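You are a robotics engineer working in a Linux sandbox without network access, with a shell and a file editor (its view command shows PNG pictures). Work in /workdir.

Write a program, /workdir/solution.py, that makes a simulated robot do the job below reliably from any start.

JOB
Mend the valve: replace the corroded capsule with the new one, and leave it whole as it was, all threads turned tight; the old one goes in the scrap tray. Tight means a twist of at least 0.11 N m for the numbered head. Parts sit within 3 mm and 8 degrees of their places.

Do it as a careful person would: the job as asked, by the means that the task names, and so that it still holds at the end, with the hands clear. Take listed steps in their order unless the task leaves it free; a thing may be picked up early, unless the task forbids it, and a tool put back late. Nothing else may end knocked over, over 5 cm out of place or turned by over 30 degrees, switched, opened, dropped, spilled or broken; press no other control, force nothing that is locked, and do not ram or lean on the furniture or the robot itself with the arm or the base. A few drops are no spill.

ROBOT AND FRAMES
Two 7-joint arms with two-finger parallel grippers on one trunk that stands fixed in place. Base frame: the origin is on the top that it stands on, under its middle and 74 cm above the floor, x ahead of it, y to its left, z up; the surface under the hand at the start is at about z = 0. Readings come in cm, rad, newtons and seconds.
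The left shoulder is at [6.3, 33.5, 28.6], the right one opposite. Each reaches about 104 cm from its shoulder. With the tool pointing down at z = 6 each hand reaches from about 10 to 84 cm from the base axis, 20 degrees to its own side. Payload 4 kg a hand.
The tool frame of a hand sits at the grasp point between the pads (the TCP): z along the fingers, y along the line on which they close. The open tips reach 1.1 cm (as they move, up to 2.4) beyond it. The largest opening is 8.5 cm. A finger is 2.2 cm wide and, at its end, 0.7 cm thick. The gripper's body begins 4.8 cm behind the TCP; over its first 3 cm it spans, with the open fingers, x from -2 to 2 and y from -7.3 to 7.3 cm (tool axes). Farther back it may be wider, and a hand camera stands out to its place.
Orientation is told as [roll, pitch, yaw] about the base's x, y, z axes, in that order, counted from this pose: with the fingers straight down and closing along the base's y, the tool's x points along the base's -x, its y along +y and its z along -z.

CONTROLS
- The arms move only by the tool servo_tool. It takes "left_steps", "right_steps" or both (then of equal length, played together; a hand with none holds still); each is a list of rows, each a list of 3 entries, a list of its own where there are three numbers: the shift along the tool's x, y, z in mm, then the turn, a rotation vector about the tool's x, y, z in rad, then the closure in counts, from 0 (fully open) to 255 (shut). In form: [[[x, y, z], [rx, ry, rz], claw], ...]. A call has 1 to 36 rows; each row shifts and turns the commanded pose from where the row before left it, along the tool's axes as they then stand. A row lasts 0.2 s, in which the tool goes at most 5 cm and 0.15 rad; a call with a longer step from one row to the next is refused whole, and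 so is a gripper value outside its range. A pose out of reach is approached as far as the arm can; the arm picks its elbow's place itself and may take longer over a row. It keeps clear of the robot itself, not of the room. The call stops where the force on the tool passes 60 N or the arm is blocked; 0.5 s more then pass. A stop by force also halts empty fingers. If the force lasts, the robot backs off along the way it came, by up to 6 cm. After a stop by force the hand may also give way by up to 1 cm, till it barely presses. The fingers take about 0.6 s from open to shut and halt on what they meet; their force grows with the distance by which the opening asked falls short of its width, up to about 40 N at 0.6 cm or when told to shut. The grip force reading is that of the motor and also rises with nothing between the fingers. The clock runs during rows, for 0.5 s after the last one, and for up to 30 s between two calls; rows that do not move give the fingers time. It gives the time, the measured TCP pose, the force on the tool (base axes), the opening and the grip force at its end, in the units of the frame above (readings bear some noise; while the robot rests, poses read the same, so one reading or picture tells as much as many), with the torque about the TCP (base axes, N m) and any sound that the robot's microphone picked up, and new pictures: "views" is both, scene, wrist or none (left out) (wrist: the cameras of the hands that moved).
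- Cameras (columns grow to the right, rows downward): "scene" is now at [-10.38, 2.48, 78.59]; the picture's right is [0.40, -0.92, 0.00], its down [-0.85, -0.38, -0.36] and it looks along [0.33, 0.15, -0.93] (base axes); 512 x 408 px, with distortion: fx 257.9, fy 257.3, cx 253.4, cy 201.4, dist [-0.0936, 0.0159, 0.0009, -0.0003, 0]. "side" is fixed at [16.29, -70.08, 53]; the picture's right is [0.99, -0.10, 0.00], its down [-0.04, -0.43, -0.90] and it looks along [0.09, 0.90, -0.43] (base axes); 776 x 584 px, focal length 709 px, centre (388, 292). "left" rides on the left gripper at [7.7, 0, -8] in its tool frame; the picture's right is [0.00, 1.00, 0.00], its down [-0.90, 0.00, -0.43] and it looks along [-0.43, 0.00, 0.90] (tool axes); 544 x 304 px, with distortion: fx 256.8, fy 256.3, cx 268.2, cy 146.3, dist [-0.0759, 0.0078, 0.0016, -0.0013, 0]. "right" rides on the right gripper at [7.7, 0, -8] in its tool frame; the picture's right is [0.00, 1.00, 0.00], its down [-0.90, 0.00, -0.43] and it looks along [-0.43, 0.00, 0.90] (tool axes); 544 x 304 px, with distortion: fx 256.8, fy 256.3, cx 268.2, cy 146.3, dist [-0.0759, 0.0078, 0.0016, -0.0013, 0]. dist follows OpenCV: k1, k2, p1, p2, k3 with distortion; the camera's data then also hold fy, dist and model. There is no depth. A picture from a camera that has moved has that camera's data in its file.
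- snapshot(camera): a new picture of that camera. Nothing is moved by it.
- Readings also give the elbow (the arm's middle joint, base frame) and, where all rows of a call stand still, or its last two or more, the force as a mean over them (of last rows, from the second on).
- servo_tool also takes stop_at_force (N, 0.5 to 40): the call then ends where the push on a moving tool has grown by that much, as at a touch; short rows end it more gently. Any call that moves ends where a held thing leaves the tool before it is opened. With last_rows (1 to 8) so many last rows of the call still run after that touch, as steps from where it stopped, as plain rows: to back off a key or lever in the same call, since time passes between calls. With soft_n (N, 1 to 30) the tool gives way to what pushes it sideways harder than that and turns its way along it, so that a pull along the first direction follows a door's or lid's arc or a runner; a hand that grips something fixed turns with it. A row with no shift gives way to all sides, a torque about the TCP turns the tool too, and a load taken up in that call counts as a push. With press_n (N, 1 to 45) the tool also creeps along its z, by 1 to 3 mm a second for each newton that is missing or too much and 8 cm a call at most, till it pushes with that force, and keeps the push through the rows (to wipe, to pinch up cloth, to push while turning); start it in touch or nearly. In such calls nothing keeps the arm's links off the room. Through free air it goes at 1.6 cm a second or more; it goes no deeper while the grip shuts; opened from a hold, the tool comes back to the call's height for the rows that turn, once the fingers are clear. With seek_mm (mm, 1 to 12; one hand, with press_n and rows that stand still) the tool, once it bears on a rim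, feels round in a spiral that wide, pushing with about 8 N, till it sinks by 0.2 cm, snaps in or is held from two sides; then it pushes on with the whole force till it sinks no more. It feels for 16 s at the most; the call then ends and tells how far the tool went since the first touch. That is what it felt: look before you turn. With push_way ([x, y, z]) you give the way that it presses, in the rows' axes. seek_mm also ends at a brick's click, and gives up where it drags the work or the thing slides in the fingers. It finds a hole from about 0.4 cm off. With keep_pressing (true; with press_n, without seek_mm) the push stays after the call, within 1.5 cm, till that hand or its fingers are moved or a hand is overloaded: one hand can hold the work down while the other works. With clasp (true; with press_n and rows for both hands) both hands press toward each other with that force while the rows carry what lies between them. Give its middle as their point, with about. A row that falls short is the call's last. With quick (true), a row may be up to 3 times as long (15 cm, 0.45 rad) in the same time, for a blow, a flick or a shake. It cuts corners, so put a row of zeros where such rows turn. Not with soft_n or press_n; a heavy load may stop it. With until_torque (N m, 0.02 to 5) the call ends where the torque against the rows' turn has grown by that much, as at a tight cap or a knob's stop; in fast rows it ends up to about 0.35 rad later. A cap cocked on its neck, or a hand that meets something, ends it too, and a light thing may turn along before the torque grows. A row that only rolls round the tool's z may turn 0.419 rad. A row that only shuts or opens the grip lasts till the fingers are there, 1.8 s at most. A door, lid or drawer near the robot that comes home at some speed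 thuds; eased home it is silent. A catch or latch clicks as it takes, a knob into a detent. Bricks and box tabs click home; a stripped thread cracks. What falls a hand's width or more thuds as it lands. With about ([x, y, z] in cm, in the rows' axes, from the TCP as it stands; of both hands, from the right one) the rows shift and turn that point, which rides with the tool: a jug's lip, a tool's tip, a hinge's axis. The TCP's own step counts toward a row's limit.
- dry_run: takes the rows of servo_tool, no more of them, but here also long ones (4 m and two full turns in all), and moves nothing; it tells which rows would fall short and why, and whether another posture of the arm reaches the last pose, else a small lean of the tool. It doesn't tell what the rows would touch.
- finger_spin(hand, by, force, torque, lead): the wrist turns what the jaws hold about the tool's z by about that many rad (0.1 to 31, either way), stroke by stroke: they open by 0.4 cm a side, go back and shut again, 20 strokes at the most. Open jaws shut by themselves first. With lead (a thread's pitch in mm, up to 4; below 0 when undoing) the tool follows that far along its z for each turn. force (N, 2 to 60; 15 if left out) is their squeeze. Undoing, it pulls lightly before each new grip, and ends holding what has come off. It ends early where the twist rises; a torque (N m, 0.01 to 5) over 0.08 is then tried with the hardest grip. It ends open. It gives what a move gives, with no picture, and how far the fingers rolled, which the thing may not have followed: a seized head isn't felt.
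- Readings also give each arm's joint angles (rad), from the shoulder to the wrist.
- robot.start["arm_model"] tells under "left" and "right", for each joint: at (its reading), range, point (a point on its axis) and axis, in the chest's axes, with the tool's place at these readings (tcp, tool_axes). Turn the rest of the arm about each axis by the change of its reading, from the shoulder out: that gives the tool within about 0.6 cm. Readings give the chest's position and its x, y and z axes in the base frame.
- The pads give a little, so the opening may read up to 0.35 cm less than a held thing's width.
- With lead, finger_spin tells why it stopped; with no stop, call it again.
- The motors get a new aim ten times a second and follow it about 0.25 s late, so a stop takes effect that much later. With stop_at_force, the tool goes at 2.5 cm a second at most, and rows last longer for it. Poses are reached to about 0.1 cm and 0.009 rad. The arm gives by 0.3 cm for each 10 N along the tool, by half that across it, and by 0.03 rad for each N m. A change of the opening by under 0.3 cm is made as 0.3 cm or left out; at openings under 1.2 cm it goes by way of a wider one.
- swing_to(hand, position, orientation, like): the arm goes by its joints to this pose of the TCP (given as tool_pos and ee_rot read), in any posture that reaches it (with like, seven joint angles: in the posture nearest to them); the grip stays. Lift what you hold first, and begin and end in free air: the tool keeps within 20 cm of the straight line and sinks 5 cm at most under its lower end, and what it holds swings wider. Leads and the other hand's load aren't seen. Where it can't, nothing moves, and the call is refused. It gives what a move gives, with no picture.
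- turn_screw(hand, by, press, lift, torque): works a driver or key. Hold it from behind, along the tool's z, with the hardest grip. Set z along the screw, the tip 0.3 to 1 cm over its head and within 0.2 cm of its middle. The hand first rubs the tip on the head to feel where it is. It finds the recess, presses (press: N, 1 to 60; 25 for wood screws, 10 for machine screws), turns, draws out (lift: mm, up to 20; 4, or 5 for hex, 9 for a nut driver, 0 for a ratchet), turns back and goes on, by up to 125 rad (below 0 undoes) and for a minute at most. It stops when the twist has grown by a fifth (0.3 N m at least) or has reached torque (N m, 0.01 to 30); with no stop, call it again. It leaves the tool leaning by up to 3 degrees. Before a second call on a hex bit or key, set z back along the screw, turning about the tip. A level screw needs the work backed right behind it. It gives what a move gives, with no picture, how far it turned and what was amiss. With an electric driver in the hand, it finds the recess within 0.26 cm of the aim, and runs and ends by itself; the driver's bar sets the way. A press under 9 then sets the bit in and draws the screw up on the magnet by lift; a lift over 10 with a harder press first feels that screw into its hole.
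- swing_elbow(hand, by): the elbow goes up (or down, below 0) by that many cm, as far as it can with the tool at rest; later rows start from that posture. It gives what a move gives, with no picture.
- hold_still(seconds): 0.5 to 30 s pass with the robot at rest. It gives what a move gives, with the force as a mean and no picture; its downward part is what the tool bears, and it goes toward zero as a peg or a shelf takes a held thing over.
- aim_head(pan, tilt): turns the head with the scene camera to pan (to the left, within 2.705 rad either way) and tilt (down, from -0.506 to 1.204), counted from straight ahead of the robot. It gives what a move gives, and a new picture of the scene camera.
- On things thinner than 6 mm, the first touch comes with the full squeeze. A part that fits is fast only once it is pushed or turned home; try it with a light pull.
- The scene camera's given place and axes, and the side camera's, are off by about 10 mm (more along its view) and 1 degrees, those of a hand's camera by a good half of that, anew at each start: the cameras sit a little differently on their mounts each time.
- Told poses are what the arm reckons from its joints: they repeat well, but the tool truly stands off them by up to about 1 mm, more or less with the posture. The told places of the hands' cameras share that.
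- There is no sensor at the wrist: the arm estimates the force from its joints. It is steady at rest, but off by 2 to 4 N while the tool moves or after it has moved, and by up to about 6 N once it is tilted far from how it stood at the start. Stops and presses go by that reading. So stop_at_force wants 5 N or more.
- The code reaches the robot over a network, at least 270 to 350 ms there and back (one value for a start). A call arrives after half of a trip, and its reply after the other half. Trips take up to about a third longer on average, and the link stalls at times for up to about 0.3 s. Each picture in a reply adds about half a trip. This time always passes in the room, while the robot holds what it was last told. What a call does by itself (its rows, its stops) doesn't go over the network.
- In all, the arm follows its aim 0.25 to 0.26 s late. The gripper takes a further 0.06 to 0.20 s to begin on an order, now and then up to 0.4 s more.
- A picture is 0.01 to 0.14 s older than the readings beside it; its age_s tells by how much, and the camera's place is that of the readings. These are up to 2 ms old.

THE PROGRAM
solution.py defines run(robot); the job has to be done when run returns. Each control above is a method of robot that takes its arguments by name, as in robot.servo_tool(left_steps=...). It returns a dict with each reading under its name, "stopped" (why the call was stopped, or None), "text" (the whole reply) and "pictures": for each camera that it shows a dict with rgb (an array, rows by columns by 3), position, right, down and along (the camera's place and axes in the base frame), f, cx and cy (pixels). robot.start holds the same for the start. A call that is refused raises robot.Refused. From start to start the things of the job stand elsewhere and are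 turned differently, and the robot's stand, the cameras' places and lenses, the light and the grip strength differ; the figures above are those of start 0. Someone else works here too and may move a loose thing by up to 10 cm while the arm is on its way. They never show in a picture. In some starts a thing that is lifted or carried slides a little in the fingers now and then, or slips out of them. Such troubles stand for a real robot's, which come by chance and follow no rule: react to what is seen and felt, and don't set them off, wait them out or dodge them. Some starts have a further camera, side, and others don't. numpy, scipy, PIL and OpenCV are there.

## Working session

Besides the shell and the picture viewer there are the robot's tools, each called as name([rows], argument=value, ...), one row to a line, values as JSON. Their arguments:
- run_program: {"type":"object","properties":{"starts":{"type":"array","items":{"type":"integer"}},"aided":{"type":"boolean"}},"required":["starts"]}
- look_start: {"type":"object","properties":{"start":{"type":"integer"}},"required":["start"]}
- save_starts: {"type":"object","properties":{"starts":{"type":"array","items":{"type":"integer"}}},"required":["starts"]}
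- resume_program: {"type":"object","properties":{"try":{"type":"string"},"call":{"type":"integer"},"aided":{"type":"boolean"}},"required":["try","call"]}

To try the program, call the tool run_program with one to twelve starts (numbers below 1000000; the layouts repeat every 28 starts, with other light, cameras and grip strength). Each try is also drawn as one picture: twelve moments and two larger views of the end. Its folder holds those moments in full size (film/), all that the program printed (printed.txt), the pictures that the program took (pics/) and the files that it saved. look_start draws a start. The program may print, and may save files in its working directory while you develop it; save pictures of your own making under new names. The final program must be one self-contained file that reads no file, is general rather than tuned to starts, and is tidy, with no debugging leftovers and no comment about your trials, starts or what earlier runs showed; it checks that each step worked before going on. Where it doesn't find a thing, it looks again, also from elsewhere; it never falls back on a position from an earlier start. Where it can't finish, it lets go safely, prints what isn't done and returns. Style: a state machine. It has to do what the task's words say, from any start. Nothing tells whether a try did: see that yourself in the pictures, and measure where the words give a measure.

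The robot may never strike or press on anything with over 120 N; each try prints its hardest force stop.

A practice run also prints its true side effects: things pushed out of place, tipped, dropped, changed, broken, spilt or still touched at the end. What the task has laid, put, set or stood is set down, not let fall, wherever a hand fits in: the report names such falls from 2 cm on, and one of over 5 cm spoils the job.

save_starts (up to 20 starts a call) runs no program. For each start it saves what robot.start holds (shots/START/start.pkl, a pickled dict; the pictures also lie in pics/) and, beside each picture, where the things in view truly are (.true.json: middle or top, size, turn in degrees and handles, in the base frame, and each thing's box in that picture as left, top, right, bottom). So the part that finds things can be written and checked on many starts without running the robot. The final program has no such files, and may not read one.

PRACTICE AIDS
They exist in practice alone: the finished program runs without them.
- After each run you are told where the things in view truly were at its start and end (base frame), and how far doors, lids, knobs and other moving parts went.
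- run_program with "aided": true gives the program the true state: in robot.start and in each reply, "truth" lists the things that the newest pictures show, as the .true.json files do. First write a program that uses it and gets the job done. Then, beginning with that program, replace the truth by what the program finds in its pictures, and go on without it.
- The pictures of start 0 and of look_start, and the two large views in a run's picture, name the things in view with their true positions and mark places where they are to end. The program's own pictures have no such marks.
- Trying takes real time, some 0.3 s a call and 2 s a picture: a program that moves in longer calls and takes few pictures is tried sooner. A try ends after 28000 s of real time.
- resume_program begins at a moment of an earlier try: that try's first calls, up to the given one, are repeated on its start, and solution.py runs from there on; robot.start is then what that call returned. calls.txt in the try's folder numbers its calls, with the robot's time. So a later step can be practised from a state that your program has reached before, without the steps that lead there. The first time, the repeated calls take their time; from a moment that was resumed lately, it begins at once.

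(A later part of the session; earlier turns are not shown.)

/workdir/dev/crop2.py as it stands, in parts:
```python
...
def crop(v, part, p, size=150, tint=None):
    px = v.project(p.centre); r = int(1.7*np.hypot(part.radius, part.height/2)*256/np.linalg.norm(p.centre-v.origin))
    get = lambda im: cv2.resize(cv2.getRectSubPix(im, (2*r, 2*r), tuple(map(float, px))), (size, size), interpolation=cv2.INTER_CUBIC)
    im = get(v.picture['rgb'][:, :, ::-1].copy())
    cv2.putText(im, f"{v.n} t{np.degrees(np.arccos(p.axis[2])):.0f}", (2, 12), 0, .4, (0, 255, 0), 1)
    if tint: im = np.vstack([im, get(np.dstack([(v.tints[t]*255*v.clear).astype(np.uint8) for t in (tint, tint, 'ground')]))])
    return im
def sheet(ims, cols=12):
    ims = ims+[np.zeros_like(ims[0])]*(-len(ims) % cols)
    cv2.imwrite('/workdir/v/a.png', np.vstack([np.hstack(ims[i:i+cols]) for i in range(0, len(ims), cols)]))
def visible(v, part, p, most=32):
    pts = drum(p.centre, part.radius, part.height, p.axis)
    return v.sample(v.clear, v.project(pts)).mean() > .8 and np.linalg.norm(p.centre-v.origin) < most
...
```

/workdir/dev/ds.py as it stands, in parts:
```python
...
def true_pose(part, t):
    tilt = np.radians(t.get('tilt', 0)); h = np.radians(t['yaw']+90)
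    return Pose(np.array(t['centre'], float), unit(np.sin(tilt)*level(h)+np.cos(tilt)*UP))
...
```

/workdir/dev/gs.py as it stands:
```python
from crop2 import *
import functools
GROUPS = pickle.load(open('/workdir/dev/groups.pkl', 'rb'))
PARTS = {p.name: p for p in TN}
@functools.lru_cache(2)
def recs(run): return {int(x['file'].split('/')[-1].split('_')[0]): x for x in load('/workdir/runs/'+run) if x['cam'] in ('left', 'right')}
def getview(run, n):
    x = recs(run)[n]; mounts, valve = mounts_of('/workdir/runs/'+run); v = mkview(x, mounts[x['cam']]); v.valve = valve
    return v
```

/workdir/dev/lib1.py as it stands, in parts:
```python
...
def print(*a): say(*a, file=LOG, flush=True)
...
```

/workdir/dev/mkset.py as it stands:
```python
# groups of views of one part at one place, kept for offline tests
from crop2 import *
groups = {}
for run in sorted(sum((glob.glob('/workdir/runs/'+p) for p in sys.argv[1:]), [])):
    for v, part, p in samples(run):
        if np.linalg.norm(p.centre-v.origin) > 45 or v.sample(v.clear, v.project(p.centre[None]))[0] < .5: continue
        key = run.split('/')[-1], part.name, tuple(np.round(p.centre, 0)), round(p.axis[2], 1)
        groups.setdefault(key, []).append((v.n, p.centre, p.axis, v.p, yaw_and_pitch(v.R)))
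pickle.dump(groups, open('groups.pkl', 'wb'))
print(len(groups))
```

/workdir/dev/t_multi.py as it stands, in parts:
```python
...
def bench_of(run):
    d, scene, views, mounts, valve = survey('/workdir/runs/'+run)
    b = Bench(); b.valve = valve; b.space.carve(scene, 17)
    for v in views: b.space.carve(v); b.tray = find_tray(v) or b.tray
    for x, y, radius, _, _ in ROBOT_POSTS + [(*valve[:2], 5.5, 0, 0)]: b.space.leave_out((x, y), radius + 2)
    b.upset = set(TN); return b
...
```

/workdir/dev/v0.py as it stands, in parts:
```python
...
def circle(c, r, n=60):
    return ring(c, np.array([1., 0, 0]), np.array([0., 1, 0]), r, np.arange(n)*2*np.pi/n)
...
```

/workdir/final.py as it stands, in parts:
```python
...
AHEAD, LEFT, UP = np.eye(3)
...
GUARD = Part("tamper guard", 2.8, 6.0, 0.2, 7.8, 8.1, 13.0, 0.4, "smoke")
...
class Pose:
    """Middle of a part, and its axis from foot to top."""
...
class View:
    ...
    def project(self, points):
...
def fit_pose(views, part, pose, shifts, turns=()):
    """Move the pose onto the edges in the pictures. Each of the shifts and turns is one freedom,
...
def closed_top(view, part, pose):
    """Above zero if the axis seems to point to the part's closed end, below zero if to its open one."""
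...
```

```bash
cd /workdir && sed -n 135,200p runs/028_start3/log.txt | sed 's/  */ /g' | cut -c1-170; echo; sed -n 60,110p runs/028_start1/log.txt | grep -v " T " | sed 's/  */ /g' | cut -c1-170
```

```text
== 280 PICK numbered head right 708.3
 plan -0.1 [ 7.05 14.08 3.38 0.6 0. 4.7 1.5 0.13 3.1 ] call 281
 sight numbered 1 4 1.91 [ 7.02 14.11 2.1 0. 0. 1. ] err [-15.98 5.11 -8.8 ] tilt 0
 held [-0.11 -0. 1.19] [ 0. 0. -1.] err [ 13.04 -10.41 8.83]
== 292 FIT numbered head right 739.1
 # 293 r 741.9 [22.85, 9.01, 21.96] [-0.002, 0.002, -1.283] F [0.1, 0.1, -0.9] Mz -0.11 w 5.77 ['heard: thud, thud, thud, thud']
 DROP numbered head [22.85 9.01 21.96]
== 293 RECOVER numbered head right 741.9
 release [22.88 8.91 18.68] twist -0.08 wrist 0.66
 on_valve numbered head False
 on_valve numbered head False
== 301 FIND numbered head right 755.6
== 301 SEARCH numbered head right 755.6
 sight numbered 3 15 0.52 [26.3 7.75 2.35 -0.29 0.96 0. ] err [ 3.3 -1.25 -8.55] tilt 0
 sight numbered 3 30 0.66 [ 49.85 -20.9 2.35 0.64 0.77 0. ] err [ 26.85 -29.9 -8.55] tilt 0
 sight numbered 3 40 0.72 [ 61.17 -20.92 2.35 -0.07 -1. -0. ] err [ 38.17 -29.92 -8.55] tilt 0
 sight numbered 3 40 1.2 [58.04 31.08 2.35 -0.14 0.99 0. ] err [35.04 22.08 -8.55] tilt 0
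 sight numbered 3 40 0.77 [-0.68 -6.94 2.1 0. 0. 1. ] err [-23.68 -15.94 -8.8 ] tilt 0
 sight numbered 3 40 0.85 [36.93 48.12 2.35 -0.92 0.39 0. ] err [13.93 39.12 -8.55] tilt 0
== 337 SEARCH numbered head right 850.6
 sight numbered 3 15 0.54 [44.93 18.96 2.35 -0.69 0.72 0. ] err [21.93 9.96 -8.55] tilt 0
 sight numbered 3 30 0.74 [45.99 19.55 2.35 -1. -0.04 -0. ] err [22.99 10.55 -8.55] tilt 0
 sight numbered 3 40 0.76 [45.5 3.2 2.35 0. 1. 0. ] err [22.5 -5.8 -8.55] tilt 0
 sight numbered 3 40 0.91 [45.39 19.9 2.35 -0. 1. 0. ] err [22.39 10.9 -8.55] tilt 0
 sight numbered 3 40 0.85 [45.54 16.78 2.35 -1. -0.02 -0. ] err [22.54 7.78 -8.55] tilt 0
 sight numbered 3 40 0.85 [45.91 20.15 2.35 -0.9 -0.43 -0. ] err [22.91 11.15 -8.55] tilt 0
== 374 SEARCH numbered head left 961.0
 sight numbered 3 15 0.76 [45.64 19.35 2.35 -0.99 0.13 0. ] err [22.64 10.35 -8.55] tilt 0
 sight numbered 3 30 0.87 [45.55 19.53 2.35 -1. 0.03 0. ] err [22.55 10.53 -8.55] tilt 0
 # 387 l 997.1 [37.16, 2.82, 32.97] [-0.009, 0.003, 0.257] F [0.4, -0.5, -1.5] Mz -0.2 w 8.5 ['left hand out of reach, approached as far as the arm can: row 8 (row 8: joi
 # 388 l 998.1 [37.08, 2.77, 32.96] [-0.009, 0.005, 0.257] F [0.7, -0.6, -1.4] Mz -0.08 w 8.5 ['left hand out of reach, approached as far as the arm can: row 1 (row 1: jo
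 # 390 l 999.9 [37.26, 2.67, 33.18] [-0.009, 0.004, 0.276] F [-0.8, -1.5, -0.7] Mz 0.15 w 8.5 ['left hand out of reach, approached as far as the arm can: row 2 (row 2: jo
 # 391 l 1001.0 [36.97, 2.41, 33.16] [-0.019, -0.002, 0.309] F [-0.8, -0.2, -1.1] Mz 0.05 w 8.5 ['left hand out of reach, approached as far as the arm can: row 1 (row 1: 
 # 393 l 1003.2 [36.76, 2.06, 33.29] [-0.03, 0.005, 0.485] F [0.2, 0.8, -1.0] Mz 0.13 w 8.5 ['left hand out of reach, approached as far as the arm can: row 4 (row 4: join
 sight numbered 3 40 0.88 [45.84 19.89 2.35 -0.46 0.89 0. ] err [22.84 10.89 -8.55] tilt 0
 # 396 l 1009.5 [20.19, 0.84, 33.31] [0.009, 0.03, 1.81] F [0.0, -0.2, -0.2] Mz 0.01 w 8.5 ['left hand out of reach, approached as far as the arm can: row 9 (row 9: joint
 sight numbered 3 40 0.92 [45.38 19.88 2.35 -0. 1. 0. ] err [22.38 10.88 -8.55] tilt 0
 sight numbered 3 40 0.85 [45.52 16.8 2.35 -1. -0.02 -0. ] err [22.52 7.8 -8.55] tilt 0
 sight numbered 3 40 0.85 [45.9 20.16 2.35 -0.9 -0.43 -0. ] err [22.9 11.16 -8.55] tilt 0
== 414 PICK numbered head left 1058.2
 plan -0.1 None call 425
 plan -0.1 [43.22 19.88 4.45 -0.96 0.8 4.2 1.5 13.98 0.46] call 427
 # 431 r 1103.3 [39.12, 19.93, 12.94] [-0.005, 0.801, 3.142] F [0.6, -1.3, 2.6] Mz 0.13 w 5.77 stopped in row 20 (right hand): TOUCH 
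== 433 SEARCH numbered head right 1106.5
 sight numbered 3 15 0.73 [45.66 19.34 2.35 -0.99 0.14 0. ] err [22.66 10.34 -8.55] tilt 0
 sight numbered 3 30 0.85 [45.56 19.54 2.35 -1. 0.04 0. ] err [22.56 10.54 -8.55] tilt 0
 sight numbered 3 40 0.75 [45.53 3.28 2.35 -0. 1. 0. ] err [22.53 -5.72 -8.55] tilt 0
 sight numbered 3 40 0.94 [45.36 19.87 2.35 -0. 1. 0. ] err [22.36 10.87 -8.55] tilt 0
 sight numbered 3 40 0.84 [45.53 16.81 2.35 -1. -0.02 -0. ] err [22.53 7.81 -8.55] tilt 0
 sight numbered 3 40 0.81 [45.89 20.16 2.35 -0.9 -0.43 -0. ] err [22.89 11.16 -8.55] tilt 0
== 471 PICK numbered head left 1216.6
 plan -0.1 None call 482
 plan -0.1 [43.21 19.86 4.45 -0.96 0.8 4.2 1.5 13.98 0.47] call 486
 # 490 r 1262.4 [39.1, 19.98, 12.96] [0.002, 0.796, -3.14] F [0.3, -0.9, 1.5] Mz 0.05 w 5.77 stopped in row 20 (right hand): TOUCH 
== 492 SEARCH numbered head right 1265.5
 sight numbered 3 15 0.74 [45.69 19.35 2.35 -0.99 0.16 0. ] err [22.69 10.35 -8.55] tilt 0
 sight numbered 3 30 0.86 [45.56 19.56 2.35 -1. 0.03 0. ] err [22.56 10.56 -8.55] tilt 0
 sight numbered 3 40 0.75 [45.5 3.22 2.35 -0.02 1. 0. ] err [22.5 -5.78 -8.55] tilt 0
 sight numbered 3 40 0.92 [45.44 19.67 2.35 -1. -0. -0. ] err [22.44 10.67 -8.55] tilt 0
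 sight numbered 3 40 0.84 [45.54 16.87 2.35 -1. -0.02 -0. ] err [22.54 7.87 -8.55] tilt 0
 sight numbered 3 40 0.84 [45.86 20.16 2.35 -0.9 -0.43 -0. ] err [22.86 11.16 -8.55] tilt 0
== 530 PICK numbered head left 1375.1
 plan -0.1 None call 537
 plan -0.1 None call 538
 plan -1.5 [44.52 19.66 3.24 -0.94 0.8 4.7 1.5 4.27 -0.76] call 547
 # 551 r 1421.6 [40.31, 19.79, 12.86] [-0.007, 0.801, -3.138] F [1.4, 0.4, 0.7] Mz -0.12 w 6.26 stopped in row 21 (right hand): TOUCH 

 plan -0.5 [ 12.04 -15.99 3.36 -1.4 0. 4.7 1.5 1.48 3.14] call 110
 held [ 0.04 -0. 1.29] [ 0. 0. -1.] err [-0.02 -0.04 -0.03]
 # 113 l 321.7 [12.03, -16.03, 20.02] [0.003, 0.003, 0.288] F [-1.0, 0.0, 1.8] Mz -0.11 w 5.8 ['heard: thud']
 DROP numbered head [ 12.03 -16.03 20.02]
== 113 RECOVER numbered head left 321.7
 release [ 11.98 -16.04 16.66] twist 0.0 wrist -1.4
 on_valve numbered head False
 on_valve numbered head False
== 121 FIND numbered head left 335.4
== 121 SEARCH numbered head left 335.4
 sight numbered 3 15 0.0 None err None tilt 92
 sight numbered 3 30 0.62 [24.02 10.88 2.35 -0.83 0.55 0. ] err [119.62 -26.32 74.05] tilt 92
 sight numbered 3 40 0.54 [23.14 7.76 2.35 -0.96 -0.28 -0. ] err [118.74 -29.44 74.05] tilt 92
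 sight numbered 3 40 0.71 [23.08 10.49 2.35 1. 0.1 0. ] err [118.68 -26.71 74.05] tilt 92
 sight numbered 3 40 0.7 [ -1.07 -22.03 2.35 0.02 1. 0. ] err [ 94.53 -59.23 74.05] tilt 92
 sight numbered 3 40 0.71 [53.71 10.06 2.35 0.32 -0.95 -0. ] err [149.31 -27.14 74.05] tilt 92
== 157 SEARCH numbered head left 428.5
 sight numbered 3 15 0.49 [52.03 6.42 2.35 -0.27 0.96 0. ] err [147.63 -30.78 74.05] tilt 92
 sight numbered 3 30 0.87 [38.11 35.91 2.35 1. 0.01 0. ] err [133.71 -1.29 74.05] tilt 92
 sight numbered 3 40 0.54 [23.14 7.75 2.35 -0.96 -0.28 -0. ] err [118.74 -29.45 74.05] tilt 92
 sight numbered 3 40 0.85 [38.23 35.78 2.35 -1. 0.05 0. ] err [133.83 -1.42 74.05] tilt 92
 sight numbered 3 40 0.7 [ -1.01 -20.88 2.35 0. -1. -0. ] err [ 94.59 -58.08 74.05] tilt 92
 sight numbered 3 40 0.91 [38.46 31.27 2.35 0.7 -0.71 -0. ] err [134.06 -5.93 74.05] tilt 92
== 193 SEARCH numbered head left 525.5
 sight numbered 3 15 0.71 [38.23 28.78 2.35 1. -0. 0. ] err [133.83 -8.42 74.05] tilt 92
 sight numbered 3 30 1.08 [34.32 5.9 2.35 -0.01 1. 0. ] err [129.92 -31.3 74.05] tilt 92
 sight numbered 3 40 0.71 [44.67 -4.94 2.35 0.17 -0.98 -0. ] err [140.27 -42.14 74.05] tilt 92
 sight numbered 3 40 0.84 [38.42 35.63 2.35 -1. -0.06 -0. ] err [134.02 -1.57 74.05] tilt 92
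 sight numbered 3 40 0.76 [44.39 -1.17 2.35 -0.98 -0.18 -0. ] err [139.99 -38.37 74.05] tilt 92
 sight numbered 3 40 0.74 [44.66 -5.68 2.35 0.19 -0.98 -0. ] err [140.26 -42.88 74.05] tilt 92
== 229 SEARCH numbered head left 627.4
 sight numbered 3 15 0.68 [44.32 -0.5 2.35 -0.99 -0.17 -0. ] err [139.92 -37.7 74.05] tilt 92
 sight numbered 3 30 0.76 [38.69 36.06 2.35 -1. -0.03 -0. ] err [134.29 -1.14 74.05] tilt 92
 sight numbered 3 40 0.72 [44.53 -4.03 2.35 0.18 -0.98 -0. ] err [140.13 -41.23 74.05] tilt 92
 sight numbered 3 40 0.88 [38.42 35.64 2.35 -1. -0.05 -0. ] err [134.02 -1.56 74.05] tilt 92
 sight numbered 3 40 0.76 [44.38 -1.11 2.35 -0.98 -0.18 -0. ] err [139.98 -38.31 74.05] tilt 92
 sight numbered 3 40 0.7 [44.64 -5.68 2.35 -0.2 0.98 0. ] err [140.24 -42.88 74.05] tilt 92
== 265 SEARCH numbered head left 725.7
 sight numbered 3 15 0.54 [38.3 26.57 2.35 -1. -0.03 -0. ] err [133.9 -10.63 74.05] tilt 92
 sight new 1 12 0.68 [36.27 -7.29 1.6 0. 0. 1. ] err [-0.03 -0.29 0. ] tilt 0
 sight numbered 3 30 0.59 [25.52 13.25 2.35 -0.81 0.58 0. ] err [121.12 -23.95 74.05] tilt 92
 sight numbered 3 40 0.68 [44.67 -4.92 2.35 0.17 -0.99 -0. ] err [140.27 -42.12 74.05] tilt 92
 sight numbered 3 40 0.88 [38.42 35.65 2.35 -1. -0.05 -0. ] err [134.02 -1.55 74.05] tilt 92
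 sight numbered 3 40 0.77 [44.4 -1.17 2.35 -0.98 -0.18 -0. ] err [140. -38.37 74.05] tilt 92
```

View /workdir/runs/028_start3/film.png

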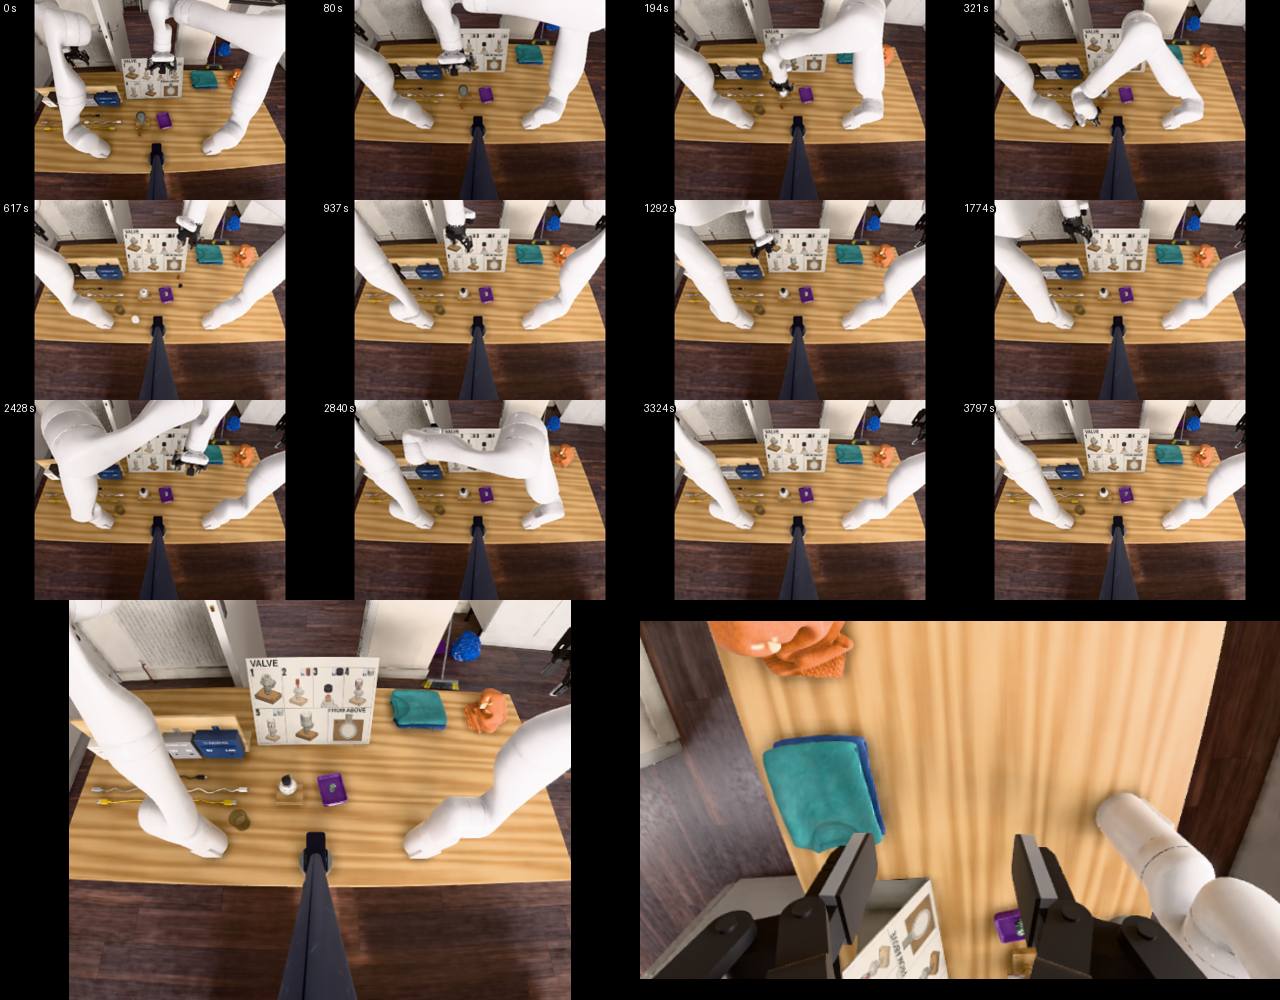

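```bash
cd /workdir && grep -n -E "^== .*(RECOVER|PICK)|DROP" runs/028_start2/log.txt | cut -c1-70 | tr '\n' ';' | sed 's/== //g'; echo; grep -n -E "^== .*(RECOVER|PICK)|DROP" runs/028_start6/log.txt | cut -c1-70 | tr '\n' ';' | sed 's/== //g'
```

```text
18:   DROP tamper guard [ 23.21 -16.98  22.07];19:50 RECOVER tamper guard left 138.5;59:   DROP numbered head [27.93 -9.08 21.97];60:105 RECOVER numbered head left 292.7;81:   DROP pressure cup [19.26 -2.02 22.06];82:134 RECOVER pressure cup left 361.0;101:   DROP corroded capsule [ 11.14 -13.27  13.07];102:165 RECOVER corroded capsule left 433.6;106:175 RECOVER corroded capsule left 452.0;114:195 PICK corroded capsule left 495.5;133:218 PICK new capsule left 550.8;143:   DROP new capsule [ 28.02 -17.43  22.06];144:231 RECOVER new capsule left 584.5;152:245 PICK new capsule left 614.3;167:273 PICK new capsule left 688.0;189:302 PICK new capsule left 763.5;203:328 PICK pressure cup left 824.2;215:   DROP pressure cup [ 31.68 -26.47  21.96];216:352 RECOVER pressure cup left 892.6;227:375 PICK pressure cup right 951.1;250:403 PICK pressure cup right 1022.9;274:432 PICK pressure cup right 1097.4;295:459 PICK numbered head right 1159.4;306:   DROP numbered head [ 23.07 -10.83  17.85];307:472 RECOVER numbered head right 1197.4;343:579 PICK numbered head left 1454.9;348:596 RECOVER numbered head right 1511.3;372:647 PICK numbered head right 1618.8;389:698 PICK numbered head right 1760.0;394:715 RECOVER numbered head left 1813.7;423:746 PICK numbered head left 1890.9;462:810 PICK tamper guard left 2080.6;473:   DROP tamper guard [ 35.95 -17.95  21.93];474:824 RECOVER tamper guard left 2121.0;485:850 PICK tamper guard left 2182.5;
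21:   DROP tamper guard [ 19.06 -14.97  20.02];22:54 RECOVER tamper guard left 143.5;64:   DROP numbered head [ 13.02 -12.11  22.08];65:115 RECOVER numbered head left 319.2;117:172 PICK new capsule left 430.7;126:192 PICK new capsule right 488.7;162:228 PICK pressure cup left 561.7;182:254 PICK numbered head left 618.5;195:   DROP numbered head [ 19.   -14.97  18.47];196:270 RECOVER numbered head left 660.0;205:290 PICK numbered head left 702.8;226:317 PICK numbered head left 775.5;246:351 PICK numbered head left 845.8;267:378 PICK numbered head left 916.7;312:448 PICK tamper guard left 1110.2;326:   DROP tamper guard [ 23.76 -19.58  13.  ];327:464 RECOVER tamper guard left 1155.0;335:478 PICK tamper guard left 1185.8;341:490 PICK tamper guard left 1214.5;347:502 PICK tamper guard left 1246.4;353:514 PICK tamper guard left 1278.4;359:526 PICK tamper guard left 1310.5;365:538 PICK tamper guard left 1342.7;371:550 PICK tamper guard left 1375.1;377:562 PICK tamper guard left 1407.7;383:574 PICK tamper guard left 1439.5;389:586 PICK tamper guard left 1471.4;395:598 PICK tamper guard left 1503.6;419:626 PICK tamper guard left 1575.4;
```

```bash
cd /workdir && c() { sed -n "$2" runs/$1/log.txt | sed 's/  */ /g' | cut -c1-150; }; c 028_start2 '99,113p;152,190p;304,312p;340,350p;368,400p'; echo ======; c 028_start6 '117,126p;205,268p;330,346p'
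```

```text
 T 165 scrap tray [11.1, -13.3, 1.1] 45.0 0
 # 165 l 433.6 [11.14, -13.27, 13.07] [0.0, -0.003, 0.869] F [-1.3, -0.4, 0.1] Mz -0.01 w 3.08 ['heard: thud']
 DROP corroded capsule [ 11.14 -13.27 13.07]
== 165 RECOVER corroded capsule left 433.6
 release [ 11.17 -13.29 9.01] twist 0.0 wrist -0.8
 on_valve corroded capsule True
== 171 TAKE corroded capsule left 442.6
== 175 RECOVER corroded capsule left 452.0
 on_valve corroded capsule False
 on_valve corroded capsule False
== 183 FIND corroded capsule left 465.0
== 183 SEARCH corroded capsule left 465.0
 sight corroded 3 15 1.27 [ 10.74 -13.23 2. 0. 0. 1. ] err [-0.26 -0.03 0. ] tilt 0
== 189 SEARCH corroded capsule left 481.1
 sight corroded 3 15 1.56 [ 10.81 -13.24 2. 0. 0. 1. ] err [-0.19 -0.04 0. ] tilt 0
== 245 PICK new capsule left 614.3
 plan -0.1 [ 29.87 -16.48 2.81 0.73 -0.35 3.2 1.5 12.04 0.11] call 246
 sight new 1 4 1.84 [ 29.27 -16.2 1. 0.42 0.91 0. ] err [-0.13 0.1 0. ] tilt 90
 held [-0.01 0. 1.86] [ 0.04 -1. -0.01] err [-0.2 -0.1 0.08]
== 257 PARK new capsule left 649.6
 plan -0.5 [ 34.99 -21.01 2.88 -1.2 0. 3.2 1.5 10.71 2.97] call 258
 held [-0.01 0. 1.89] [ 0.04 -1. -0.01] err [ -0.16 -7.45 -19.1 ]
 # 263 l 667.6 [35.0, -21.05, 2.79] [-0.002, 0.0, 0.859] F [-2.5, 0.8, 0.8] Mz -0.04 w 3.19 stopped in row 8 (left hand): TOUCH 
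 release [ 35.01 -21.04 -0.7 ] twist 0.0 wrist -1.2
 sight new 1 4 1.87 [ 34.27 -21.92 1. 0.74 -0.67 0. ] err [ 4.87 -5.62 0. ] tilt 90
== 267 CHOOSE new capsule left 672.7
== 267 FIND new capsule left 672.7
== 267 SEARCH new capsule left 672.7
 T 273 capsule [34.3, -21.9, 1.0] -131.0 90
 sight new 3 15 1.69 [ 34.25 -21.93 1. 0.76 -0.65 -0. ] err [-0.05 -0.03 0. ] tilt 90
== 273 PICK new capsule left 688.0
 plan -0.1 [ 34.53 -22.17 2.83 0.39 -0.2 2. 1.5 3.44 4.63] call 275
 sight new 1 4 1.66 [ 34.23 -21.88 1. 0.74 -0.67 0. ] err [-0.07 0.02 -0. ] tilt 90
 T 283 capsule [34.3, -21.9, 1.0] -130.0 90
 held [-0.1 -0. 1.85] [ 0.98 0.03 -0.2 ] err [-0.12 0.03 0.02]
 T 285 capsule [34.8, -22.3, 3.9] -130.0 90
 T 286 capsule [34.7, -22.2, 20.1] -130.0 90
== 286 PARK new capsule left 721.5
 plan -0.5 [36.5 -3.24 2.51 0.41 1.2 2. 1.5 6.75 0.99] call 287
 T 288 capsule [38.1, -4.0, 21.3] -139.0 10
 held [-0.06 -0. 1.83] [ 0.98 0.03 -0.2 ] err [-0.13 -0.04 -0.09]
 T 290 capsule [38.1, -4.0, 3.5] -139.0 10
 T 291 capsule [38.1, -4.0, 2.6] -139.0 10
 T 292 capsule [38.2, -4.0, 1.7] -139.0 10
 # 292 l 741.3 [36.62, -3.21, 2.38] [-0.005, 1.201, 2.663] F [-0.1, -1.5, 0.1] Mz 0.43 w 1.99 stopped in row 6 (left hand): TOUCH 
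 T 293 capsule [37.8, -3.7, 1.6] -139.0 0
 release [38.12 -3.98 0.06] twist 0.27 wrist 0.41
 # 294 l 743.7 [36.33, -3.19, 2.5] [0.003, 1.194, 2.672] F [0.0, -1.1, -0.4] Mz 0.19 w 3.56 ['left hand out of reach, approached as far as the arm can
 sight new 1 4 0.0 None err None tilt 0
== 296 FIND new capsule left 746.1
== 296 SEARCH new capsule left 746.1
 sight new 3 15 1.85 [37.69 -3.73 1.6 0. 0. 1. ] err [-0.11 -0.03 0. ] tilt 0
== 302 PICK new capsule left 763.5
 plan -0.1 [37.69 -3.73 4.16 -0.8 0. 2. 1.5 0.16 4.13] call 303
 T 472 pressure cup [23.1, -10.8, 11.6] -79.0 5
 T 472 numbered head [23.4, -10.6, 11.3] -25.0 16
 DROP numbered head [ 23.07 -10.83 17.85]
== 472 RECOVER numbered head right 1197.4
 release [ 23.02 -10.9 14.56] twist -0.08 wrist -0.19
 on_valve numbered head False
 on_valve numbered head False
== 480 FIND numbered head right 1211.9
== 480 SEARCH numbered head right 1211.9
 sight numbered 3 40 0.88 [50.05 0.35 2.35 -0.01 1. 0. ] err [26.65 10.95 -8.95] tilt 16
 sight numbered 3 40 0.75 [ 57.22 -26.57 2.35 0.51 0.86 0. ] err [ 33.82 -15.97 -8.95] tilt 16
 sight numbered 3 40 0.97 [ 52.94 -11.84 2.35 -0.02 1. 0. ] err [29.54 -1.24 -8.95] tilt 16
== 579 PICK numbered head left 1454.9
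 plan -0.1 None call 586
 plan -0.1 None call 587
 plan -1.5 [ 50.41 -11.88 3.97 -0.44 1. 4.2 1.5 15.1 -0.9 ] call 588
 sight numbered 1 4 0.56 [ 53.52 -11.82 2.35 -0. 1. 0. ] err [30.12 -1.22 -8.95] tilt 16
== 596 RECOVER numbered head right 1511.3
 on_valve numbered head False
 on_valve numbered head False
 sight numbered 3 40 0.79 [ 60.96 -28.66 2.35 0.49 0.87 0. ] err [ 37.56 -18.06 -8.95] tilt 16
 # 641 r 1607.6 [36.36, -10.83, 32.93] [0.009, -0.002, -1.436] F [-0.3, -0.8, 0.7] Mz 0.1 w 5.68 ['right hand out of reach, approached as far as the a
 # 642 r 1608.7 [35.97, -10.76, 32.87] [0.009, 0.005, -1.414] F [-0.5, -0.5, 0.9] Mz 0.12 w 5.68 ['right hand out of reach, approached as far as the a
 sight numbered 3 40 0.85 [36.46 27.23 2.35 -0.9 0.43 0. ] err [13.06 37.83 -8.95] tilt 16
== 647 PICK numbered head right 1618.8
 # 650 r 1629.5 [41.85, -9.08, 32.9] [-0.004, 0.002, -1.632] F [0.0, 1.0, 0.9] Mz 0.24 w 5.68 ['right hand out of reach, approached as far as the arm 
 # 651 r 1630.6 [41.75, -9.1, 32.83] [-0.002, 0.0, -1.625] F [-0.6, -1.1, -0.1] Mz 0.1 w 5.68 ['right hand out of reach, approached as far as the arm 
 plan -0.1 None call 654
 plan -0.1 None call 655
 plan -1.5 None call 655
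 plan -1.5 None call 656
 plan -4 [53.24 -9.65 3.04 0.08 1. 4.7 1.5 4.99 -2.3 ] call 657
 # 660 r 1656.5 [49.44, -12.19, 18.51] [-0.001, 0.997, -2.592] F [0.2, 1.5, 0.1] Mz -0.11 w 6.16 ['right hand out of reach, approached as far as the a
 # 661 r 1657.6 [49.33, -12.29, 18.81] [-0.003, 0.997, -2.594] F [0.6, 1.7, 0.0] Mz -0.16 w 6.16 ['right hand out of reach, approached as far as the a
== 662 SEARCH numbered head right 1659.6
 sight numbered 3 15 0.69 [ 53.6 -10.38 2.35 -0. -1. -0. ] err [30.2 0.22 -8.95] tilt 16
 sight numbered 3 30 0.51 [ 53.12 -10.4 2.35 -0.96 0.3 0. ] err [29.72 0.2 -8.95] tilt 16
 sight numbered 3 40 0.66 [53.29 -9.23 2.35 0.23 -0.97 -0. ] err [29.89 1.37 -8.95] tilt 16
 sight numbered 3 40 0.88 [50.43 0.44 2.35 -0.02 1. 0. ] err [27.03 11.04 -8.95] tilt 16
 sight numbered 3 40 0.75 [47.6 18.11 2.35 -0.95 0.31 0. ] err [24.2 28.71 -8.95] tilt 16
 sight numbered 3 40 0.9 [ 53.38 -10.54 2.35 -0.03 -1. -0. ] err [29.98 0.06 -8.95] tilt 16
== 698 PICK numbered head right 1760.0
 plan -0.1 None call 705
 plan -0.1 None call 706
 plan -1.5 [ 50.85 -10.47 3.97 0.75 1. 4.2 1.5 15.1 -0.9 ] call 707
 sight numbered 1 4 0.58 [ 53.45 -11.48 2.35 0. -1. 0. ] err [30.05 -0.88 -8.95] tilt 16
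== 715 RECOVER numbered head left 1813.7
 on_valve numbered head True
== 721 TAKE numbered head left 1827.3
 T 725 capsule [23.1, -10.9, 10.4] -156.0 2
 T 725 numbered head [23.4, -10.7, 11.3] -26.0 16
== 725 UNSCREW numbered head left 1838.7
 T 726 capsule [22.9, -11.0, 10.4] -157.0 0
======
== 172 PICK new capsule left 430.7
 plan -0.1 [14.14 6.11 4.16 -0.2 0. 2. 1.5 0.16 1.63] call 173
 T 176 capsule [13.1, 12.5, 1.6] -121.0 1
 T 177 capsule [13.1, 12.6, 1.6] -120.0 0
 sight new 1 4 0.0 None err None tilt 0
== 179 SEARCH new capsule left 445.3
 sight new 3 15 1.83 [13.22 12.7 1.6 0. 0. 1. ] err [0.12 0.1 0. ] tilt 0
== 185 SEARCH new capsule left 461.7
 sight new 3 15 1.79 [13.19 12.57 1.6 0. 0. 1. ] err [ 0.09 -0.03 0. ] tilt 0
== 192 PICK new capsule right 488.7
== 290 PICK numbered head left 702.8
 plan -0.1 [23.74 -8.39 3.94 -0.2 -0.2 4.7 1.5 15.67 1.01] call 291
 sight numbered 1 4 1.86 [23.61 -7.91 2.1 0. 0. -1. ] err [ 2.11 2.49 -1.2 ] tilt 130
 T 299 numbered head [23.6, -8.2, 2.1] 137.0 180
 held [-0.05 0. 1.89] [ 0.2 -0. 0.98] err [-0.3 -0.06 0.06]
 T 301 numbered head [23.7, -8.7, 5.0] 137.0 180
 T 302 numbered head [23.7, -8.7, 20.2] 137.0 180
== 302 PARK numbered head left 736.4
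 plan -0.5 [ 17.68 -21.47 4.02 -0. 1. 4.7 1.5 14.31 1.75] call 303
 T 304 numbered head [18.0, -23.1, 21.2] 165.0 111
 held [0.06 0. 1.81] [ 0.2 -0. 0.98] err [-0.17 -0.03 -0.03]
 T 306 numbered head [18.0, -23.1, 3.7] 165.0 111
 T 307 numbered head [18.0, -23.1, 2.8] 165.0 111
 # 307 l 753.1 [17.71, -21.47, 3.6] [0.005, 1.0, 1.782] F [0.7, 0.7, 0.2] Mz 0.04 w 4.64 stopped in row 7 (left hand): TOUCH 
 T 308 numbered head [17.8, -21.9, 2.3] -170.0 92
 release [ 18.03 -23. 0.57] twist 0.01 wrist 0.0
 sight numbered 1 4 1.95 [ 17.92 -21.63 2.35 0.23 -0.97 0. ] err [0.12 0.27 0.05] tilt 92
== 311 CHOOSE numbered head left 758.1
== 311 FIND numbered head left 758.1
== 311 SEARCH numbered head left 758.1
 sight numbered 3 15 1.95 [ 17.84 -21.68 2.35 0.21 -0.98 -0. ] err [0.04 0.22 0.05] tilt 92
== 317 PICK numbered head left 775.5
 plan -0.1 [ 17.79 -21.43 3.6 0.01 0.2 4.7 1.5 9.77 2.72] call 325
 sight numbered 1 4 1.91 [ 17.86 -21.7 2.35 0.21 -0.98 0. ] err [0.06 0.2 0.05] tilt 92
 held [ 0.1 -0. 1.32] [0.98 0. 0.19] err [-0.13 -0.07 -0.08]
 T 335 numbered head [17.7, -21.3, 5.2] -170.0 92
 T 336 numbered head [17.7, -21.3, 20.7] -170.0 92
== 336 PARK numbered head left 811.3
 plan -0.5 [ 13.14 -11.82 3.85 -0.8 0.1 4.7 1.5 10.76 3.58] call 337
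 T 338 numbered head [12.9, -12.2, 20.6] 134.0 97
 held [0.09 0. 1.37] [0.98 0. 0.19] err [-0.17 0.05 -0.02]
 T 340 numbered head [12.9, -12.2, 3.3] 134.0 97
 T 341 numbered head [13.0, -12.2, 2.5] 134.0 97
 # 341 l 825.2 [13.17, -11.9, 3.81] [-0.006, 0.101, 0.92] F [0.2, -0.7, 0.2] Mz 0.07 w 4.64 stopped in row 7 (left hand): TOUCH 
 T 342 numbered head [13.3, -12.0, 2.3] 141.0 92
 release [ 13.04 -12.09 0.36] twist 0.0 wrist -0.8
 sight numbered 1 4 1.85 [ 13.38 -11.87 2.35 -0.6 -0.8 0. ] err [0.08 0.13 0.05] tilt 92
== 345 CHOOSE numbered head left 830.3
== 345 FIND numbered head left 830.3
== 345 SEARCH numbered head left 830.3
 sight numbered 3 15 1.59 [ 13.36 -11.84 2.35 -0.6 -0.8 -0. ] err [0.06 0.16 0.05] tilt 92
== 351 PICK numbered head left 845.8
 plan -0.1 [ 13.21 -12.05 3.6 -0.79 -0.2 4.7 1.5 3.07 4.62] call 352
 sight numbered 1 4 1.85 [ 13.39 -11.85 2.35 -0.61 -0.8 0. ] err [0.09 0.15 0.05] tilt 92
 T 360 numbered head [13.2, -12.0, 2.3] 142.0 91
 held [-0.12 0. 1.27] [ 0.98 0.01 -0.2 ] err [-0.24 -0.02 -0. ]
 T 362 numbered head [12.9, -12.4, 5.2] 142.0 91
 T 363 numbered head [12.9, -12.4, 20.8] 142.0 91
== 363 PARK numbered head left 880.6
 plan -0.5 [ 9.84 -13.54 3.6 -2.22 1. 4.7 1.5 4.63 3.68] call 364
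 T 365 numbered head [9.0, -13.0, 21.3] 104.0 22
 held [0.04 0. 1.16] [ 0.98 0.01 -0.2 ] err [ 0.01 0.05 -0.08]
 T 367 numbered head [8.9, -12.9, 3.3] 104.0 22
 T 368 numbered head [9.0, -13.0, 2.8] 104.0 20
 # 368 l 896.8 [9.89, -13.53, 3.42] [0.0, 1.002, -0.571] F [1.0, -0.5, -0.3] Mz 0.16 w 4.6 stopped in row 5 (left hand): TOUCH 
 T 369 numbered head [10.5, -13.6, 2.1] 109.0 0
 release [ 9.05 -12.99 0.73] twist -0.01 wrist -2.22
 sight numbered 1 4 2.0 [ 10.55 -13.71 2.1 0. 0. 1. ] err [ 0.05 -0.11 0. ] tilt 0
== 372 CHOOSE numbered head left 901.6
== 372 FIND numbered head left 901.6
== 372 SEARCH numbered head left 901.6
 sight numbered 3 15 1.87 [ 10.53 -13.53 2.1 0. 0. 1. ] err [0.03 0.07 0. ] tilt 0
== 378 PICK numbered head left 916.7
 plan -0.1 [ 10.53 -13.53 3.38 -0.8 0. 4.7 1.5 0.13 4.84] call 379
 on_valve tamper guard False
 on_valve tamper guard False
== 472 FIND tamper guard left 1170.0
== 472 SEARCH tamper guard left 1170.0
 sight tamper 3 15 1.63 [ 25.39 -19.43 2.8 -0.56 -0.83 -0. ] err [0.09 0.17 0. ] tilt 90
== 478 PICK tamper guard left 1185.8
 plan -0.1 [ 25.26 -19.61 3.88 -0.93 -0.2 5.6 1.5 3.14 5.6 ] call 479
 sight tamper 1 4 1.84 [ 25.38 -19.43 2.8 0.57 0.82 -0. ] err [0.08 0.17 0. ] tilt 90
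== 484 FIND tamper guard left 1199.7
== 484 SEARCH tamper guard left 1199.7
 sight tamper 3 15 1.7 [ 25.38 -19.43 2.8 -0.56 -0.83 -0. ] err [0.08 0.17 0. ] tilt 90
== 490 PICK tamper guard left 1214.5
 plan -0.1 [ 25.26 -19.61 3.88 -0.93 -0.2 5.6 1.5 3.14 5.6 ] call 491
 sight tamper 1 4 1.86 [ 25.37 -19.43 2.8 0.57 0.82 -0. ] err [ 0.07 0.17 -0. ] tilt 90
== 496 FIND tamper guard left 1231.6
== 496 SEARCH tamper guard left 1231.6
 sight tamper 3 15 1.72 [ 25.38 -19.4 2.8 -0.56 -0.83 -0. ] err [0.08 0.2 0. ] tilt 90
```

```bash
cd /workdir/dev && python mkset.py '02[3-8]_*' && cat > t_end.py <<'EOF'
from gs import *
ims = []
for (run, name, c, az), vs in GROUPS.items():
    part = PARTS[name]
    if part is not GUARD or (az > .9 and run[:3] != '028') or len(vs) < 3: continue
    out = []; seen = []
    for n, centre, axis, p, yp in vs:
        key = np.r_[p, 3*yp[0]]
        if np.linalg.norm((p-centre)[:2]) > 9 or any(np.linalg.norm(key-k) < 2 for k in seen) or len(seen) > 5: continue
        v = getview(run, n); pose = Pose(centre, axis)
        if not visible(v, part, pose, 36): continue
        seen.append(key)
        pose = fit_pose([v], part, pose, [.2*AHEAD, .2*LEFT])[1]
        e = closed_top(v, part, pose); out.append(f'{n}:{e:.2f}')
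        if az < .9 and run[:3] == '028':
            im = crop(v, part, pose, 130); cv2.putText(im, f'{e:.2f}', (2, 125), 0, .45, (255, 0, 0), 1)
            px = v.project(pose.centre); r = int(1.7*np.hypot(part.radius, part.height/2)*256/np.linalg.norm(pose.centre-v.origin))
            q = (v.project(pose.centre+pose.axis*4.2)-px)*65/r+65; cv2.circle(im, tuple(int(a) for a in q), 3, (0, 0, 255), -1); ims.append(im)
    if out: print(run, az, ' '.join(out))
sheet(ims, 10)
EOF
python t_end.py
```

```text
136
027_start1 0.0 82:-0.07 340:0.00
027_start6 -1.0 85:0.04 325:0.03
027_start6 0.0 436:0.00 441:-0.29
027_start6 0.0 457:-0.07 464:-0.27
027_start6 0.0 533:-0.08 545:-0.27
027_start8 -0.3 112:0.40 114:0.07 117:0.00 144:0.07
028_start1 -1.0 74:-0.00 77:0.40 79:0.37 82:0.28 84:0.16 87:0.11
028_start2 0.0 73:-0.00 75:0.00 78:0.08 80:-0.01 83:0.00 130:0.17
028_start2 1.0 910:0.37 912:0.40 914:0.40 919:0.40
028_start6 -1.0 91:-0.01 93:-0.00 96:0.02 506:0.17
028_start6 0.0 528:-0.02 530:0.03 532:0.00 538:0.08
028_start6 1.0 679:-0.40 682:0.30 684:0.40 686:0.40 691:0.40
```

View /workdir/v/a.png

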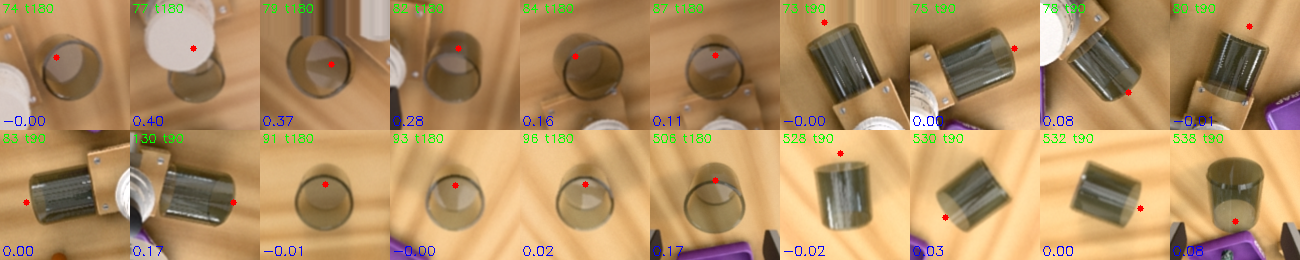

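```bash
cd /workdir/dev && cat > t_end2.py <<'EOF'
from t_multi import *
run = '028_start6'; b = bench_of(run); b.loose = {GUARD: Pose(np.array([25.38, -19.43, 2.8]), np.array([.57, .82, 0]))}
ns = [n for n in sorted(recs(run)) if 526 <= n <= 560]; print(ns)
vs = [getview(run, n) for n in ns[:8]]
for v in vs:
    print(v.n, v.p, closed_top(v, GUARD, b.loose[GUARD]))
ims = []
for run, n in (('028_start6', 538), ('027_start6', 441), ('027_start6', 464), ('028_start2', 130), ('027_start1', 82), ('028_start6', 506), ('027_start6', 325), ('028_start6', 691)):
    v = getview(run, n); ims.append(crop(v, GUARD, true_pose(GUARD, v.x['truth']['tamper guard']), 320))
sheet(ims, 4)
EOF
python t_end2.py; sed -n '395,420p' ../runs/028_start6/log.txt | sed 's/  */ /g' | cut -c1-150
```

```text
[526, 528, 530, 532, 538, 541, 543, 545, 550, 553, 555, 557]
526 [22.97 -0.91 21.96] -0.19004706828019355
528 [ 23.77 -19.59  22.03] -0.06259791254997253
530 [ 23.72 -19.61  21.96] 0.020814791321754456
532 [ 23.68 -19.57  22.05] 0.0
538 [ 24.52 -20.69  10.23] 0.11843199804182426
541 [ 25.37 -19.43  21.95] 0.0
543 [ 25.4  -19.45  21.97] 0.0
545 [ 25.37 -19.48  21.96] -0.11160057783126831
== 598 PICK tamper guard left 1503.6
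 plan -0.1 [ 25.25 -19.56 3.88 -0.94 -0.2 5.6 1.5 3.14 5.61] call 599
 sight tamper 1 4 1.89 [ 25.37 -19.41 2.8 -0.57 -0.82 0. ] err [0.07 0.19 0. ] tilt 90
 T 607 tamper guard [25.3, -19.6, 2.8] -33.0 90
 held [ 0.03 -0. 1. ] [ 0.98 0.01 -0.2 ] err [-0.12 0. 0.02]
 T 609 tamper guard [25.0, -20.1, 5.7] -33.0 90
 T 610 tamper guard [24.9, -20.0, 20.9] -33.0 90
== 610 PARK tamper guard left 1538.8
 T 611 tamper guard [25.0, -20.0, 20.9] -33.0 90
 plan -0.5 [ 9.76 -13.49 4.07 -2.22 1.1 5.6 1.5 4.57 3.43] call 611
 T 612 tamper guard [9.0, -13.0, 21.5] -46.0 15
 held [ 0.03 -0. 1. ] [ 0.98 0.01 -0.2 ] err [ 0.01 0.03 -0.03]
 T 614 tamper guard [9.0, -13.0, 4.3] -46.0 15
 T 615 tamper guard [9.1, -13.0, 3.6] -46.0 15
 # 615 l 1555.0 [9.9, -13.49, 4.02] [0.005, 1.101, -0.564] F [0.7, 0.3, 1.2] Mz 0.2 w 5.44 stopped in row 6 (left hand): TOUCH 
 T 616 tamper guard [9.8, -13.2, 3.0] -46.0 0
 release [ 9.14 -13. 0.59] twist 0.0 wrist -2.22
 # 618 l 1559.8 [11.43, -14.54, 20.34] [-0.01, 1.093, -0.576] F [0.6, -0.3, 1.3] Mz 0.08 w 7.12 ['left hand out of reach, approached as far as the arm
 sight tamper 1 4 1.77 [ 10. -13.28 3. -0. -0. -1. ] err [ 0.2 -0.08 0. ] tilt 0
== 619 CHOOSE tamper guard left 1559.8
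== 619 FIND tamper guard left 1559.8
== 619 SEARCH tamper guard left 1559.8
 # 620 l 1561.4 [11.53, -14.52, 20.98] [-0.01, 1.094, -0.567] F [2.1, -0.1, 0.2] Mz 0.14 w 7.12 ['left hand out of reach, approached as far as the arm
 sight tamper 3 15 1.5 [ 9.91 -13.05 3. 0. 0. 1. ] err [0.11 0.15 0. ] tilt 0
== 626 PICK tamper guard left 1575.4
 plan -0.1 [ 9.91 -13.05 4.61 -0.8 0. 5.6 1.5 0.14 4.1 ] call 627
```

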